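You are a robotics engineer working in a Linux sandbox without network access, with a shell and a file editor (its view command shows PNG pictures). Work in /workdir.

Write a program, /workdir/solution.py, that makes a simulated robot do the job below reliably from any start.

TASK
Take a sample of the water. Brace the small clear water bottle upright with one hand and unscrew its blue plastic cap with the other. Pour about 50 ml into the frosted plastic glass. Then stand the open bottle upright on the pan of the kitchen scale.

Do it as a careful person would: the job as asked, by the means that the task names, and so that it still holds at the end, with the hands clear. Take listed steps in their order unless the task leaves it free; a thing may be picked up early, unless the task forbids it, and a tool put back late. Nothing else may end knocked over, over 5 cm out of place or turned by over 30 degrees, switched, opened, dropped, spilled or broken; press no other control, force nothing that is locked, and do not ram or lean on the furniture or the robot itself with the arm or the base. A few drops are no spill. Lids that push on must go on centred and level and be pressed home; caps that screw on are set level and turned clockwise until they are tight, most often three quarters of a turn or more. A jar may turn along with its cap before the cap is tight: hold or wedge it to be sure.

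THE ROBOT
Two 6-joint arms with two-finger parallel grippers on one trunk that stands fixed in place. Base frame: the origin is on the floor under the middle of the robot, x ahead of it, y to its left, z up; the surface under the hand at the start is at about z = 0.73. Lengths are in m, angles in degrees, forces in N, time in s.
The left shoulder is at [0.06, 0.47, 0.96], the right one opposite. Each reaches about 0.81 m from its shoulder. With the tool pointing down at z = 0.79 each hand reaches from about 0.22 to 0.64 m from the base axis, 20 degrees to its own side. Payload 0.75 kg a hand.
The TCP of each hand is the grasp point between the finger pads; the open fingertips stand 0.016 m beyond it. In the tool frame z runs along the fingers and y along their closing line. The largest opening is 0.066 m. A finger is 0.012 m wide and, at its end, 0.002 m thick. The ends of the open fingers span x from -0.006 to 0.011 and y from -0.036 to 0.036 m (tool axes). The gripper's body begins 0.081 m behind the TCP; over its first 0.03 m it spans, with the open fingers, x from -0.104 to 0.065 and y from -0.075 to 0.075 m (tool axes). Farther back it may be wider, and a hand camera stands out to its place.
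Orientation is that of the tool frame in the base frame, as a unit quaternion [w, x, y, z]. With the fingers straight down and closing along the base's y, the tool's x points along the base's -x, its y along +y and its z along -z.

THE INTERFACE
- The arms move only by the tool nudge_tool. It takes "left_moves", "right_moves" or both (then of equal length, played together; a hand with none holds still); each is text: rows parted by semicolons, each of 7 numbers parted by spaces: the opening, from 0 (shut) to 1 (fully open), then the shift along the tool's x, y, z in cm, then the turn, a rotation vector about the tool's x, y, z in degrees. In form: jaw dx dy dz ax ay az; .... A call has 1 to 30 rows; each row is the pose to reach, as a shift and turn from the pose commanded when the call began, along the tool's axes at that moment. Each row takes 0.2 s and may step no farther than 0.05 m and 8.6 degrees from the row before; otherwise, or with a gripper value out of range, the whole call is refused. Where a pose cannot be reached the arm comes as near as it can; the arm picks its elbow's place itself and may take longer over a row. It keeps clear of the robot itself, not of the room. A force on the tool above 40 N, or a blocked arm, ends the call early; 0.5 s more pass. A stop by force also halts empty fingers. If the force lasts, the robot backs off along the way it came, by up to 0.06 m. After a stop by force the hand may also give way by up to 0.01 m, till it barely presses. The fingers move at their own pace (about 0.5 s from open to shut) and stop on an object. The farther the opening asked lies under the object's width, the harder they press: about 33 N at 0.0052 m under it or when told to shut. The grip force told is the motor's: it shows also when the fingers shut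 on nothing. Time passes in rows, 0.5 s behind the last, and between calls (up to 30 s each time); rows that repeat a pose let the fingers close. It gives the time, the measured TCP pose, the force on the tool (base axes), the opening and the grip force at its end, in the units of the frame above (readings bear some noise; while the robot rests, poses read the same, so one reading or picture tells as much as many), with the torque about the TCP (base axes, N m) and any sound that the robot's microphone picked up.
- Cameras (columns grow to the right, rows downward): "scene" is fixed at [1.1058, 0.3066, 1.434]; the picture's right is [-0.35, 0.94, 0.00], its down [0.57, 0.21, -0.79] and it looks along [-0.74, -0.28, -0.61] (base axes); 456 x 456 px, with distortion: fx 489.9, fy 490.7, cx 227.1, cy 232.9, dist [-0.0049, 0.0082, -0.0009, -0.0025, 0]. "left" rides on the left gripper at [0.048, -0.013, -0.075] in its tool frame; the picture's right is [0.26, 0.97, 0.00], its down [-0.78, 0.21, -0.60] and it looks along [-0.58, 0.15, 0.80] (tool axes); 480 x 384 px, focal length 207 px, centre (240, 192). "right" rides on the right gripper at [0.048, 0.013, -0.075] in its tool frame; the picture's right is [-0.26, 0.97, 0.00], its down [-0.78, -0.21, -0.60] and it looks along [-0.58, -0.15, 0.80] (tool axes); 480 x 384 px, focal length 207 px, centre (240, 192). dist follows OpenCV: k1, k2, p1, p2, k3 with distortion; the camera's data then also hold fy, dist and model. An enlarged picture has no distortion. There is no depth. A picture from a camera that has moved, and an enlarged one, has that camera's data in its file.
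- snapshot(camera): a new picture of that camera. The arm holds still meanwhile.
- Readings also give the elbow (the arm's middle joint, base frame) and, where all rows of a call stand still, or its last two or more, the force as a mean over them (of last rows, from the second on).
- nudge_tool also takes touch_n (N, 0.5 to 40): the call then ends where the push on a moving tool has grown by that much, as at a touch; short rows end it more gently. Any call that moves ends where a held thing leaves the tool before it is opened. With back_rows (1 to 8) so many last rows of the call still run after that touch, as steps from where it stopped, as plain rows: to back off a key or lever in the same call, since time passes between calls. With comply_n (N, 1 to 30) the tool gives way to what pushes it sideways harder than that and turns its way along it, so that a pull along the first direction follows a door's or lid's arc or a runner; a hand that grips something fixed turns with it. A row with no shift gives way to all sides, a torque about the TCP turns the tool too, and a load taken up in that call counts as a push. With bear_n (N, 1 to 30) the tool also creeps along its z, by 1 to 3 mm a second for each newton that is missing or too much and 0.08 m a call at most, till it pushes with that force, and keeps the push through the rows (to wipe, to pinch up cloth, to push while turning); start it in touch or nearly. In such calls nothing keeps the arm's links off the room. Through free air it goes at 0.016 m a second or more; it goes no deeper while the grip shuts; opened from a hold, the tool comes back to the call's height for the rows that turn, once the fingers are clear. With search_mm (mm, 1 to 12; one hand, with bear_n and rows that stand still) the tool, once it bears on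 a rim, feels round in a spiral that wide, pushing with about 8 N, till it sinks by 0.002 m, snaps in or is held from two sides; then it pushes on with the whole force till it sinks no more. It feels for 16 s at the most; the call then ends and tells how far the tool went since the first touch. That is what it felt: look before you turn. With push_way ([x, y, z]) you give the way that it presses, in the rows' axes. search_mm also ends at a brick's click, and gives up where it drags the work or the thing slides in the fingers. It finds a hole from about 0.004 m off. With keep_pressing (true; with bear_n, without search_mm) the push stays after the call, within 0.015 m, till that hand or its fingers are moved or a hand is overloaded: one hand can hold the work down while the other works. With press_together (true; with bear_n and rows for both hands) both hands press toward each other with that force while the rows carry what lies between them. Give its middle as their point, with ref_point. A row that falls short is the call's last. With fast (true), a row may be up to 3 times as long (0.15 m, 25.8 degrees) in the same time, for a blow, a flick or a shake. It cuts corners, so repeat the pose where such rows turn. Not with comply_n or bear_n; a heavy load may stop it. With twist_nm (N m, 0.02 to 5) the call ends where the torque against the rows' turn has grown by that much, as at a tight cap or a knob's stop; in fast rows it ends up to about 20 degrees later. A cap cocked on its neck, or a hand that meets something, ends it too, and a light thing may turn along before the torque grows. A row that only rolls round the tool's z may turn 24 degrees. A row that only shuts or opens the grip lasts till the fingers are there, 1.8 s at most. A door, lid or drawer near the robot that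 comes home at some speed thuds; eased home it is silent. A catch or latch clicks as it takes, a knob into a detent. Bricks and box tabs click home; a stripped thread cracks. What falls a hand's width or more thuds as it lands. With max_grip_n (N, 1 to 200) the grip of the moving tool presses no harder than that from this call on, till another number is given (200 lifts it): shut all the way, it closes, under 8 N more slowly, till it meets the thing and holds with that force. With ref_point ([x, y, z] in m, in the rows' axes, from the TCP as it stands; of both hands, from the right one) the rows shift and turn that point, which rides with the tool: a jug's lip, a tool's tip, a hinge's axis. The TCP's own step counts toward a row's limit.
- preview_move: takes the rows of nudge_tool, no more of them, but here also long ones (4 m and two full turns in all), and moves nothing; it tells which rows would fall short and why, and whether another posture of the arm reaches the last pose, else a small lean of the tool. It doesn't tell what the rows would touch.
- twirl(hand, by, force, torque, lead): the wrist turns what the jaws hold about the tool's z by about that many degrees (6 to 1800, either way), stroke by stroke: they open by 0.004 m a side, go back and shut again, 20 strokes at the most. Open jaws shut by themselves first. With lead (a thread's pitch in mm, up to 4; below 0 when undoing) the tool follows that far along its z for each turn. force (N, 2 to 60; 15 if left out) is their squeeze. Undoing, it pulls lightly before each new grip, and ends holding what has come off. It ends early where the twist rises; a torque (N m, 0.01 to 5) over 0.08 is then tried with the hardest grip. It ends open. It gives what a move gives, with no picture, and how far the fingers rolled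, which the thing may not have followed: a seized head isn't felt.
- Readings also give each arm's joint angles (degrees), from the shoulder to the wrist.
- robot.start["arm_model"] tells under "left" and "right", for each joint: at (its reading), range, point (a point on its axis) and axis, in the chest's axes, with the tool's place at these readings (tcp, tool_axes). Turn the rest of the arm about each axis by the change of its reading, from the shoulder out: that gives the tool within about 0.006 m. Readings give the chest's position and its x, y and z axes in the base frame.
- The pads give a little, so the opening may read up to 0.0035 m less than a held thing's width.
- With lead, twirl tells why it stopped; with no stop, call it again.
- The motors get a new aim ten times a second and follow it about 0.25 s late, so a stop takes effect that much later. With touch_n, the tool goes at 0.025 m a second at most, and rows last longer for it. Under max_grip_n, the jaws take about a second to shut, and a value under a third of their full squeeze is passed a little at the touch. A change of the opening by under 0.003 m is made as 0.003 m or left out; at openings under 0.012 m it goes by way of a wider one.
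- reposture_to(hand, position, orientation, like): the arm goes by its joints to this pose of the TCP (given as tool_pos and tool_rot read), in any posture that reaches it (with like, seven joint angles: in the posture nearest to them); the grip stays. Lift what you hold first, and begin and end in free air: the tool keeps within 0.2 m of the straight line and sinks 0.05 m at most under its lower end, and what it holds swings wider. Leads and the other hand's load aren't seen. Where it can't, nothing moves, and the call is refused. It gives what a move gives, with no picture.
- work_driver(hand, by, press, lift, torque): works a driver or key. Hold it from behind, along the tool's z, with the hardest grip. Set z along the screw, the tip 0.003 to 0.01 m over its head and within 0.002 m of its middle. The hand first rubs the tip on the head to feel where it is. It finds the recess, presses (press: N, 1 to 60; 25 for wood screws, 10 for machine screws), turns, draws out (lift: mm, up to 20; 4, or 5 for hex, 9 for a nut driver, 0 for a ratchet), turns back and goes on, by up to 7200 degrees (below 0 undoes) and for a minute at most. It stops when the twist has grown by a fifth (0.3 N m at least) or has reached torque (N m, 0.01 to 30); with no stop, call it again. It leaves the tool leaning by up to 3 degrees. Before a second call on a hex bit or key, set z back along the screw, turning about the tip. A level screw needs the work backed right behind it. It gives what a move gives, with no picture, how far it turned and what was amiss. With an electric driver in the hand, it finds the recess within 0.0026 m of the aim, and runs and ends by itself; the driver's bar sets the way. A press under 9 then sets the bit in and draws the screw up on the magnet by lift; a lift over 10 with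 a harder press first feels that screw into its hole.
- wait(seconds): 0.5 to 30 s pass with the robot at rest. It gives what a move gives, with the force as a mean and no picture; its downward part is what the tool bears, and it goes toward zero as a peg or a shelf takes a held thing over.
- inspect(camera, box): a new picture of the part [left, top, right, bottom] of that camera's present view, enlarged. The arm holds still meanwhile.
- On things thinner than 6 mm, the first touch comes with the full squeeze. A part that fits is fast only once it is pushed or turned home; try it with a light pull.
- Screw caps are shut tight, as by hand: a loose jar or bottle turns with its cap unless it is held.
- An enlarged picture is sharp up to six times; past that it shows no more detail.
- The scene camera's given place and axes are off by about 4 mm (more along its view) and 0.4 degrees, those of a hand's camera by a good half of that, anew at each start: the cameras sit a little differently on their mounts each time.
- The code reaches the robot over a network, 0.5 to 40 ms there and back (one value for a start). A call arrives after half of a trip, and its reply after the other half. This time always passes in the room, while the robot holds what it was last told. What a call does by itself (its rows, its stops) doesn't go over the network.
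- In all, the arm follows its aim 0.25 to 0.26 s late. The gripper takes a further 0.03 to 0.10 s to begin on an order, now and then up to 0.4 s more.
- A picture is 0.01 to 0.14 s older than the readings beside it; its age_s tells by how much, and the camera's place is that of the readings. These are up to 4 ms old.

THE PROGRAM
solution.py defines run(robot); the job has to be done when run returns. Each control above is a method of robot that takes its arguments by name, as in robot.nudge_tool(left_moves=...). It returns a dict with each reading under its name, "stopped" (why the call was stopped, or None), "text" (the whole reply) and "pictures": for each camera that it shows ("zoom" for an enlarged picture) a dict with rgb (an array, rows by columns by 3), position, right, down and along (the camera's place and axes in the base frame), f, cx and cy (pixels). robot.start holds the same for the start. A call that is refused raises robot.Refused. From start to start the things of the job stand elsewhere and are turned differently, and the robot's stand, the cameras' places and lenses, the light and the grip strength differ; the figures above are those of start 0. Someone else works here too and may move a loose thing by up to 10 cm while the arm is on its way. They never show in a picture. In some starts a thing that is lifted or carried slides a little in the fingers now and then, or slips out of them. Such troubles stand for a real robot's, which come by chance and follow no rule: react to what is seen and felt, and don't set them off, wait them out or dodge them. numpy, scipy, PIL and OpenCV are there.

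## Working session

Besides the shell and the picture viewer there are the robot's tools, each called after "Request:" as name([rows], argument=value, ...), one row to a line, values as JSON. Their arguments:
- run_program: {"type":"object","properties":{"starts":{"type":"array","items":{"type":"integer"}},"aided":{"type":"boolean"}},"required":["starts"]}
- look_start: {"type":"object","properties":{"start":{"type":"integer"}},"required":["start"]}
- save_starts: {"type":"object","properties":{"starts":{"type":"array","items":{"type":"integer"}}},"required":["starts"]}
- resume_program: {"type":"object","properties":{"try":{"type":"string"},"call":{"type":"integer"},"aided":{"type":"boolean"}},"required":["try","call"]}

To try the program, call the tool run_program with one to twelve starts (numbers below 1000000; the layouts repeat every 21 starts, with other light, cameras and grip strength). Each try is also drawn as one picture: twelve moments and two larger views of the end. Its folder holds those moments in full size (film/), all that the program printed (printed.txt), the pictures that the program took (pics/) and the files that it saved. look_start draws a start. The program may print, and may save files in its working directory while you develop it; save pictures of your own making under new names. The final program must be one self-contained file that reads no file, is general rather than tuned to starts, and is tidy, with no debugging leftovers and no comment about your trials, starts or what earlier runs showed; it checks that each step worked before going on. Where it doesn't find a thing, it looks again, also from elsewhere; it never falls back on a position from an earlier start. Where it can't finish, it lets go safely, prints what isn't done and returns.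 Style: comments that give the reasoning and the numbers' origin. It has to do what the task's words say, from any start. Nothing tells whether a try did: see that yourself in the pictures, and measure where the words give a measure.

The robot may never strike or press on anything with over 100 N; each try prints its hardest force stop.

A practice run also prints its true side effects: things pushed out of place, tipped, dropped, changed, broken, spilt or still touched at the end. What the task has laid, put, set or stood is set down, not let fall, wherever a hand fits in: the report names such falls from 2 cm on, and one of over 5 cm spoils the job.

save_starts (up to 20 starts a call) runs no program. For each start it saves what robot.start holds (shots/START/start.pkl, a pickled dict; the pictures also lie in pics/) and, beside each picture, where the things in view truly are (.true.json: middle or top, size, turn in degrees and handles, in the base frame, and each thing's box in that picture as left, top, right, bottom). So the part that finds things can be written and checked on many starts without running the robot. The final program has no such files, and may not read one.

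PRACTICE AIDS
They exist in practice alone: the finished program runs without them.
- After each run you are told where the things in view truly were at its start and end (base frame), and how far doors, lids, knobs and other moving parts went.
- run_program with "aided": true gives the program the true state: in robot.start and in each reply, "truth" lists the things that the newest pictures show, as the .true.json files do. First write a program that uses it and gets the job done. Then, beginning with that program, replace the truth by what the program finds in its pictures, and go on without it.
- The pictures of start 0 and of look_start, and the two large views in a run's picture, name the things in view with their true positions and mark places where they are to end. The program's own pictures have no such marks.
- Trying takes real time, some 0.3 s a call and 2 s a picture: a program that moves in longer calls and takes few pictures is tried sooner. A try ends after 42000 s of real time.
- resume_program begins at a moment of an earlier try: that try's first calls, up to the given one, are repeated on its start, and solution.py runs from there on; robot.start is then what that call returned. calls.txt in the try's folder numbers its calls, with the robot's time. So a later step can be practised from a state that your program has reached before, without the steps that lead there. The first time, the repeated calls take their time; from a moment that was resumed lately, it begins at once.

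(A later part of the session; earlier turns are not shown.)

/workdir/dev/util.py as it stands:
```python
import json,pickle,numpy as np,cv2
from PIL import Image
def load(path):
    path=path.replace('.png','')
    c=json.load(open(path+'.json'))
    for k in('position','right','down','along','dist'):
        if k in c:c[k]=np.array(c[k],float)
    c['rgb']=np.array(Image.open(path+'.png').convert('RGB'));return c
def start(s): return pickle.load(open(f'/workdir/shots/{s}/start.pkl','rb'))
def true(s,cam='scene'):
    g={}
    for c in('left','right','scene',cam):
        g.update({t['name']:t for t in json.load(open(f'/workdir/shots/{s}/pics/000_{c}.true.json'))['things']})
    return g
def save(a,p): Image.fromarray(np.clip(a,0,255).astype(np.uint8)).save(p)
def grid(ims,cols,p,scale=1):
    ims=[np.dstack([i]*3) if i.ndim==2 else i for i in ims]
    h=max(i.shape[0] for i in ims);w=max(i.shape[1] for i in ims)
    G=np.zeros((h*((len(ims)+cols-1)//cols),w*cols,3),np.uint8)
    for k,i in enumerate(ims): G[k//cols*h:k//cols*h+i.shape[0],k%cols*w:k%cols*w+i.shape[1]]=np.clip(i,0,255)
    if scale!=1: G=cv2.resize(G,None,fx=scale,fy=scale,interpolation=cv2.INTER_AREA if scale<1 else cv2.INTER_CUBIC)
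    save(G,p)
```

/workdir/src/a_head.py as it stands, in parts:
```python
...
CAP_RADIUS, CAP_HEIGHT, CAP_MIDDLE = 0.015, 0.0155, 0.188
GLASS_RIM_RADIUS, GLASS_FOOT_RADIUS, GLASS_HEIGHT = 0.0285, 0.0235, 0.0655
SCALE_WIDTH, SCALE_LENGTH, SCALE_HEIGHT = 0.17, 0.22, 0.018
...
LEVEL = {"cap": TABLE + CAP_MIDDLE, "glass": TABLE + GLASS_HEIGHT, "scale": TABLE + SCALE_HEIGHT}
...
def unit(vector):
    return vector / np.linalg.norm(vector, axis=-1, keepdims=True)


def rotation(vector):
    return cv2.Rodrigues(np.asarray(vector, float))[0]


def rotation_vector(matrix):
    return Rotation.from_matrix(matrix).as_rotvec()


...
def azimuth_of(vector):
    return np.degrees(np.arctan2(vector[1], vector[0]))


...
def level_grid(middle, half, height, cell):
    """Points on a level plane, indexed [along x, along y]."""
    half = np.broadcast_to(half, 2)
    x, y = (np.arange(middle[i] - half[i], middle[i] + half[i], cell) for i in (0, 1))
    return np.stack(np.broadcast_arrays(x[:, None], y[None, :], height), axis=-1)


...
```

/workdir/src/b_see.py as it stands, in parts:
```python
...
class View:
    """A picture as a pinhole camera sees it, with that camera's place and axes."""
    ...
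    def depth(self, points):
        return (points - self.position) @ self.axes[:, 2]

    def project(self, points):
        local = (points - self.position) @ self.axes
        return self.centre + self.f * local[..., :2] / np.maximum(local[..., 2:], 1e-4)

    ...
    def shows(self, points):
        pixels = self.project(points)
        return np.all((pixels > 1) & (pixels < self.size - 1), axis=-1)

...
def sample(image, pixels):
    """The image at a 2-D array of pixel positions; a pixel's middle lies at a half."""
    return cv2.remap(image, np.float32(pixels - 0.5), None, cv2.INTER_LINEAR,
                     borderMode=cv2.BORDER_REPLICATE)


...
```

```bash
cd /workdir/src; sed -i 's/= 0.0285, 0.0235, 0.0655/= 0.0283, 0.0235, 0.0655/' a_head.py; cat > c_arm.py <<'E'
# ---------------------------------------------------------------------------------- the arms

JOINTS = [0, 1, 3, 4, 5, 6]  # the third of the seven joints told is a dummy
WRIST_PITCH = 4

# Friction holds a joint till its command is this far ahead (half the width of its dead band).
# These are the low ends of what the readings show, since too much would overshoot.
DEAD_BAND = np.radians([0.1, 0.9, 0.35, 0.15, 0.2, 0.15])
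SAG = np.radians([0.0, -1.2, 0.0, 0.0, 0.0, 0.0])  # the middle of that band under the arm's weight
STILL = np.radians(0.12)  # a joint that is to move less than this keeps its side of the band


class Interrupted(Unfinished):
    """A move was stopped, or cannot be made from here."""


class Arm:
    """One arm, commanded in true poses: the readings' errors and the joints' lag are made up for."""

    def __init__(self, bench, side):
        self.bench, self.side = bench, side
        start = bench.robot.start
        model, chest = start["arm_model"][side], np.array(start["chest position"])
        self.zero, self.limits = np.radians(model["at"])[JOINTS], np.radians(model["range"])[JOINTS]
        self.pivots, self.spins = np.array(model["point"])[JOINTS] + chest, unit(np.array(model["axis"])[JOINTS])
        self.tcp = np.array(model["tcp"]) + chest
        self.tool = Rotation.from_matrix(np.transpose(model["tool_axes"])).as_matrix()
        self.shoulder = self.pivots[1]
        self.error = np.zeros(len(ARM_SPREAD))  # kept up to date by Calibration
        self.read(start)
        self.aim, self.sag, self.way = self.joints, SAG.copy(), np.zeros(6)
        self.commanded, self.opening = None, 1.0
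        view, (place, axes) = View(start["pictures"][side]), self.chain(self.joints)[:2]
        self.eye, self.eye_axes = (view.position - place) @ axes, axes.T @ view.axes

    def read(self, reply):
        """Take in the readings. The joints are told to 0.1 degree only; the pose refines them."""
        w, x, y, z = reply[self.side + "_tool_rot"]
        self.joints = self.inverse(np.array(reply[self.side + "_tool_pos"]),
                                   Rotation.from_quat([x, y, z, w]).as_matrix(),
                                   np.radians(reply[self.side + "_joint angles"])[JOINTS])[0]
        self.gap = reply[self.side + "_finger_gap"]

    def chain(self, joints, error=None):
        """The tool's place and axes, and each joint's axis and pivot: as read, or with an error."""
        turn, shift = np.eye(3), np.zeros(3)
        if error is not None:
            joints, turn = joints + error[:6], rotation([error[6], error[7], 0])
            shift = self.shoulder - turn @ self.shoulder + error[8:11]
        spins, pivots = np.empty((6, 3)), np.empty((6, 3))
        for i in range(6):
            spins[i], pivots[i] = turn @ self.spins[i], turn @ self.pivots[i] + shift
            turn = turn @ rotation(self.spins[i] * (joints[i] - self.zero[i]))
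            shift = pivots[i] - turn @ self.pivots[i]
        return turn @ self.tcp + shift, turn @ self.tool, spins, pivots

    def inverse(self, place, axes, joints, error=None):
        """Joints for a pose by damped least squares, and what is left over (a radian as 0.2 m)."""
        for _ in range(40):
            at, turned, spins, pivots = self.chain(joints, error)
            miss = np.append(place - at, 0.2 * cv2.Rodrigues(axes @ turned.T)[0])
            if np.linalg.norm(miss) < 3e-5:
                break
            jacobian = np.vstack([np.cross(spins, at - pivots).T, 0.2 * spins.T])
            step = jacobian.T @ np.linalg.solve(jacobian @ jacobian.T + 2e-5 * np.eye(6), miss)
            joints = np.clip(joints + step * min(1.0, 0.4 / np.abs(step).max()), *self.limits.T)
        return joints, np.linalg.norm(miss)

    def pose(self, joints=None):
        """The tool's true place and axes, now or at given joints."""
        return self.chain(self.joints if joints is None else joints, self.error)[:2]

    def bearing(self, point):
        return azimuth_of(point - self.shoulder)

    def posture(self, point, wrist_pitch, roll=0.0):
        """Rough joints for reaching toward a point, to start a search from."""
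        return np.radians([-self.bearing(point), 25, 95, 0, wrist_pitch, roll])

    def solve(self, poses, seed=None, spare=0.0):
        """Joints for a row of true poses, or None unless all can be followed in one posture.

        The robot drops rows where the wrist or the elbow is nearly straight, so both keep 12
        degrees from that; spare adds to the margins when a plan has to allow for corrections.
        """
        joints, path = self.aim if seed is None else seed, []
        bent = np.sign(joints[WRIST_PITCH])
        for place, axes in poses:
            joints, miss = self.inverse(place, axes, joints, self.error)
            room = np.degrees(np.minimum(joints - self.limits[:, 0], self.limits[:, 1] - joints))
            if (miss > 5e-4 or room.min() < 3 + spare / 2 or room[2] < 12 + spare
                    or np.degrees(joints[WRIST_PITCH]) * bent < 12 + spare):
                return None
            path.append(joints)
        return path

    def play(self, path, **options):
        """Go through these joint angles, one to a row, with the command ahead by each joint's lag."""
        if self.commanded is None:
            self.swing(self.joints)
        began, steady, steps, pose = self.joints, self.joints, [], self.commanded
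        for joints in path:
            moving = np.abs(joints - steady) > STILL
            self.way = np.where(moving, np.sign(joints - steady), self.way)
            steady = np.where(moving, joints, steady)
            # Crossing the dead band lengthens a row, which may step 0.05 m and 8.6 degrees at most.
            steps += between(pose, self.chain(joints + self.sag + self.way * DEAD_BAND)[:2], 0.048, 8.3)
            pose = steps[-1]
        self.aim = path[-1]
        for first in range(0, len(steps), 30):
            origin, frame = self.commanded
            rows = [[self.opening, *(100 * (place - origin) @ frame), *np.degrees(rotation_vector(frame.T @ axes))]
                    for place, axes in steps[first:first + 30]]
            text = "; ".join(" ".join(f"{value:.3f}" for value in row) for row in rows)
            reply = self.bench.call("nudge_tool", **{self.side + "_moves": text}, **options)
            self.commanded = steps[first + len(rows) - 1]
            astray = np.linalg.norm(self.chain(self.joints)[0] - self.commanded[0]) > 0.06
            if reply["stopped"] or astray:
                self.commanded, self.aim = None, self.joints
                raise Interrupted(f"the {self.side} arm stopped: {reply['stopped'] or 'it fell short'}")
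        # What a joint has missed by shows its sag, if it has moved or is yet to start moving.
        miss = self.aim - self.joints
        telling = (miss * self.way > 0) | ((self.joints - began) * self.way > STILL)
        self.sag = np.clip(self.sag + 0.8 * miss * telling, SAG - 0.06, SAG + 0.06)

    def swing(self, joints):
        """Go by the joints, through a straight wrist if need be; this also resets the command."""
        place, axes = self.chain(joints + self.sag)[:2]
        x, y, z, w = Rotation.from_matrix(axes).as_quat().tolist()
        reply = self.bench.call("reposture_to", hand=self.side, position=place.tolist(), orientation=[w, x, y, z],
                                like=np.insert(np.degrees(joints), 2, 0.0).tolist())
        if reply["stopped"]:
            self.commanded, self.aim = None, self.joints
            raise Interrupted(f"the {self.side} arm stopped: {reply['stopped']}")
        self.commanded, self.aim, self.way = (place, axes), joints, np.zeros(6)

    def follow(self, poses, hold=1):
        path = self.solve(poses)
        if path is None:
            raise Interrupted(f"the {self.side} arm cannot reach {np.round(poses[-1][0], 2)}")
        self.play(path + path[-1:] * hold)

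    def move(self, place, axes=None, step=0.025, turn=6.0):
        """Go straight to a true pose, by at most step and turn in each row of 0.2 s."""
        start = self.pose(self.aim)
        self.follow(between(start, (place, start[1] if axes is None else axes), step, turn))

    def shift(self, offset, step=0.025):
        self.move(self.pose(self.aim)[0] + offset, step=step)

    def glide(self, joints):
        """Go by the joints without changing posture, which takes the tool round the shoulder."""
        count = int(np.degrees(np.abs(joints - self.aim) * [2.2, 2.2, 1.6, 1, 1, 1]).max() / 7) + 1
        self.play(list(np.linspace(self.aim, joints, count + 1)[1:]) + [joints])

    def off_aim(self):
        return self.pose()[0] - self.pose(self.aim)[0]

    def settle(self, within=0.0012):
        """Repeat the aim till the joints have come to it."""
        for _ in range(6):
            if np.linalg.norm(self.off_aim()) < within and np.abs(self.joints - self.aim).max() < 0.012:
                return
            self.play([self.aim] * 2)

    def grip(self, force):
        """Shut the fingers, which takes 1 s under a force limit and may begin 0.5 s late."""
        self.opening = 0.0
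        self.play([self.aim] * 8, max_grip_n=force)

    def release(self):
        self.opening = 1.0
        self.play([self.aim] * 5)


def between(start, end, step, turn):
    """Poses along the straight way from one pose to another, the last one included."""
    shift, spin = end[0] - start[0], rotation_vector(end[1] @ start[1].T)
    count = int(max(np.linalg.norm(shift) / step, np.degrees(np.linalg.norm(spin)) / turn)) + 1
    return [(start[0] + shift * k / count, rotation(spin * k / count) @ start[1]) for k in range(1, count + 1)]


E
cat > d_cal.py <<'E'
# ---------------------------------------------------------------------------------- calibration

# A hand lies up to 3 cm and 7 degrees from where it is read. That comes down to a few constants,
# whose usual sizes are: six joint zeros, the tilt (2) and shift (3) of the arm's foot, and the
# shift (3) and turn (3) of its camera on the mount. The scene camera has only a shift and a turn.
ARM_SPREAD = np.array([*np.radians([1.3, 0.5, 0.8, 3.0, 1.8, 1.5, 0.3, 0.3]), 0.005, 0.005, 0.0015,
                       *[0.0023] * 3, *np.radians([0.25] * 3)])
SCENE_SPREAD = np.array([*[0.005] * 3, *np.radians([0.4] * 3)])
FINGERTIP = np.array([0.007, 0.0337, 0.016])  # the corner of an open finger that the camera sees


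def sighting_weights(sight, across, along):
    """The matrix that turns a sighting's miss into standard deviations."""
    lengthwise = np.outer(unit(sight), unit(sight))
    return (np.eye(3) - lengthwise) / across + lengthwise / along


class Calibration:
    """Finds the errors of arms and cameras, and the things' places, from all sightings together.

    The unknowns are one vector: both arms' errors, the scene camera's, and a place for each
    spot at which a thing has stood.
    """

    def __init__(self, arms):
        self.arms = arms
        self.spread = np.concatenate([ARM_SPREAD, ARM_SPREAD, SCENE_SPREAD])
        self.prior, self.state = np.zeros(len(self.spread)), np.zeros(len(self.spread))
        self.covariance = np.diag(self.spread ** 2)
        size = len(ARM_SPREAD)
        self.part = {"left": slice(0, size), "right": slice(size, 2 * size), "scene": slice(2 * size, len(self.spread))}
        self.spots, self.sightings = {}, []

    def where(self, thing):
        return self.state[self.spots[thing]].copy()

    def camera(self, name, joints, read_position):
        """The turn that corrects a camera's axes, its true place, and how that depends on the errors.

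        The last is a function that gives, for a point fixed to the camera, its shift by each error.
        """
        error, eye3 = self.state[self.part[name]], np.eye(3)
        if name == "scene":
            eye = read_position + error[:3]
            return rotation(error[3:]), eye, lambda point: np.vstack([eye3, np.cross(eye3, point - eye)]).T
        arm = self.arms[name]
        read_place, read_axes = arm.chain(joints)[:2]
        place, axes, spins, pivots = arm.chain(joints, error)
        eye = place + axes @ ((read_position - read_place) @ read_axes + error[11:14])
        return axes @ rotation(error[14:]) @ read_axes.T, eye, lambda point: np.vstack([
            np.cross(spins, point - pivots), np.cross(eye3[:2], point - arm.shoulder), eye3,
            axes.T, np.cross(axes.T, point - eye)]).T

    def correct(self, view):
        turn, view.position, _ = self.camera(view.camera, view.joints, view.read_position)
        view.axes = turn @ view.read_axes
        return view

    def weigh(self, sighting):
        """A sighting's miss in standard deviations, and its derivative by the unknowns."""
        name, joints, read_position, sight, spot, noise = sighting
        turn, eye, sensitivity = self.camera(name, joints, read_position)
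        seen, jacobian = eye + turn @ sight, np.zeros((3, len(self.state)))
        jacobian[:, self.part[name]] = sensitivity(seen)
        if isinstance(spot, slice):
            target, jacobian[:, spot] = self.state[spot], -np.eye(3)
        else:  # a point of the hand itself, which tells of the camera's mount alone
            place, axes = self.arms[name].pose(joints)
            target, jacobian[:, self.part[name].start:self.part[name].stop - 6] = place + axes @ spot, 0.0
        weights = sighting_weights(turn @ sight, *noise)
        return weights @ (seen - target), weights @ jacobian

    def sighting(self, view, point, spot):
        """Bearings are good to about 0.2 degree, and distances, from apparent size, to 1.5%."""
        sight = view.read_axes @ ((point - view.position) @ view.axes)
        distance = np.linalg.norm(sight)
        across = np.hypot(0.0003, (0.001 if view.camera == "scene" else 0.0035) * distance)
        return view.camera, view.joints, view.read_position, sight, spot, (across, np.hypot(0.002, 0.015 * distance))

    def new_spot(self, thing, point):
        """From here on the thing stands elsewhere; only its level is known, to 1.5 mm."""
        self.spots[thing] = slice(len(self.state), len(self.state) + 3)
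        point = np.append(point[:2], LEVEL[thing])
        self.prior, self.state = np.append(self.prior, point), np.append(self.state, point)
        self.spread = np.append(self.spread, [0.1, 0.1, 0.0015])
        self.solve()

    def add(self, view, thing, point):
        """Take in a sighting. One that misses by five standard deviations means the thing has moved."""
        moved = thing not in self.spots
        if not moved:
            miss, jacobian = self.weigh(self.sighting(view, point, self.spots[thing]))
            moved = miss @ np.linalg.solve(np.eye(3) + jacobian @ self.covariance @ jacobian.T, miss) > 25
        if moved:
            self.new_spot(thing, point)
        self.sightings.append(self.sighting(view, point, self.spots[thing]))
        self.solve()
        return moved

    def add_fingertips(self, view):
        """Sight the open fingers' corners: the bottle leaves them only 2 mm on either side."""
        place, axes = self.arms[view.camera].pose(view.joints)
        _, patches = cv2.connectedComponents(cv2.morphologyEx(
            np.uint8(view.rgb.max(axis=2) < 85), cv2.MORPH_OPEN, np.ones((2, 2), np.uint8)))
        for side in ([1, 1, 1], [1, -1, 1]):
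            corner, beyond, inside = (view.project(place + axes @ ((FINGERTIP + off) * side)) for off in (
                np.zeros(3), [0.001, -0.0005, 0.001], [-0.003, 0.005, -0.012]))
            finger = patches[int(inside[1]), int(inside[0])]
            pixels = np.argwhere(patches == finger)[:, ::-1] + 0.5
            pixels = pixels[np.abs(pixels - corner).max(axis=1) < 25]
            if finger and len(pixels):
                tip = pixels[np.argmax(pixels @ (beyond - corner))]
                if np.linalg.norm(tip - corner) < 14:  # three times what the mount is usually off
                    seen = view.position + view.ray(tip) * view.depth(place + axes @ (FINGERTIP * side))
                    self.sightings.append((*self.sighting(view, seen, FINGERTIP * side)[:5], (0.0005, 0.02)))
        self.solve()

    def solve(self):
        """Gauss-Newton; after the first round, sightings that do not fit lose their weight."""
        for round_number in range(3):
            normal, pull = np.diag(self.spread ** -2.0), (self.prior - self.state) / self.spread ** 2
            for sighting in self.sightings:
                miss, jacobian = self.weigh(sighting)
                new = round_number == 0 and sighting is self.sightings[-1]
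                weight = 1.0 if new else 1 / (1 + miss @ miss / 12)
                normal += weight * jacobian.T @ jacobian
                pull -= weight * jacobian.T @ miss
            self.covariance = np.linalg.inv(normal)
            self.state = self.state + self.covariance @ pull
            for name, arm in self.arms.items():
                arm.error = self.state[self.part[name]]

    def worth(self, arm, joints, things):
        """How much sightings of these things from this posture would tell, in nats."""
        place, axes = arm.chain(joints)[:2]
        turn, eye, _ = self.camera(arm.side, joints, place + axes @ arm.eye)
        rows = [np.zeros((0, len(self.state)))]
        for thing in things:
            sight = turn.T @ (self.where(thing) - eye)
            noise = np.linalg.norm(sight) * np.array([0.0035, 0.015])
            rows.append(self.weigh((arm.side, joints, place + axes @ arm.eye, sight, self.spots[thing], noise))[1])
        jacobian = np.vstack(rows)
        return np.linalg.slogdet(np.eye(len(jacobian)) + jacobian @ self.covariance @ jacobian.T)[1] / 2


E
cd ..; python - <<'E'
import sys; sys.path.insert(0,'dev')
from util import *; import main as M
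# platform and table extent, seen from above
ims=[]
for s in (1,6,12,9):
    v=M.View(start(s)['pictures']['scene']); G=M.level_grid([.1,0],[.25,.7],.83,.0025); im=M.sample(v.rgb,v.project(G))*v.shows(G)[...,None]*1.8
    for x in (0,.1,.2,.3): im[int((x+.15)/.0025),::4]=[255,0,0]
    ims.append(im)
grid(ims,2,'dev/v.png',1.3)
E
```

```text
(no output)
```

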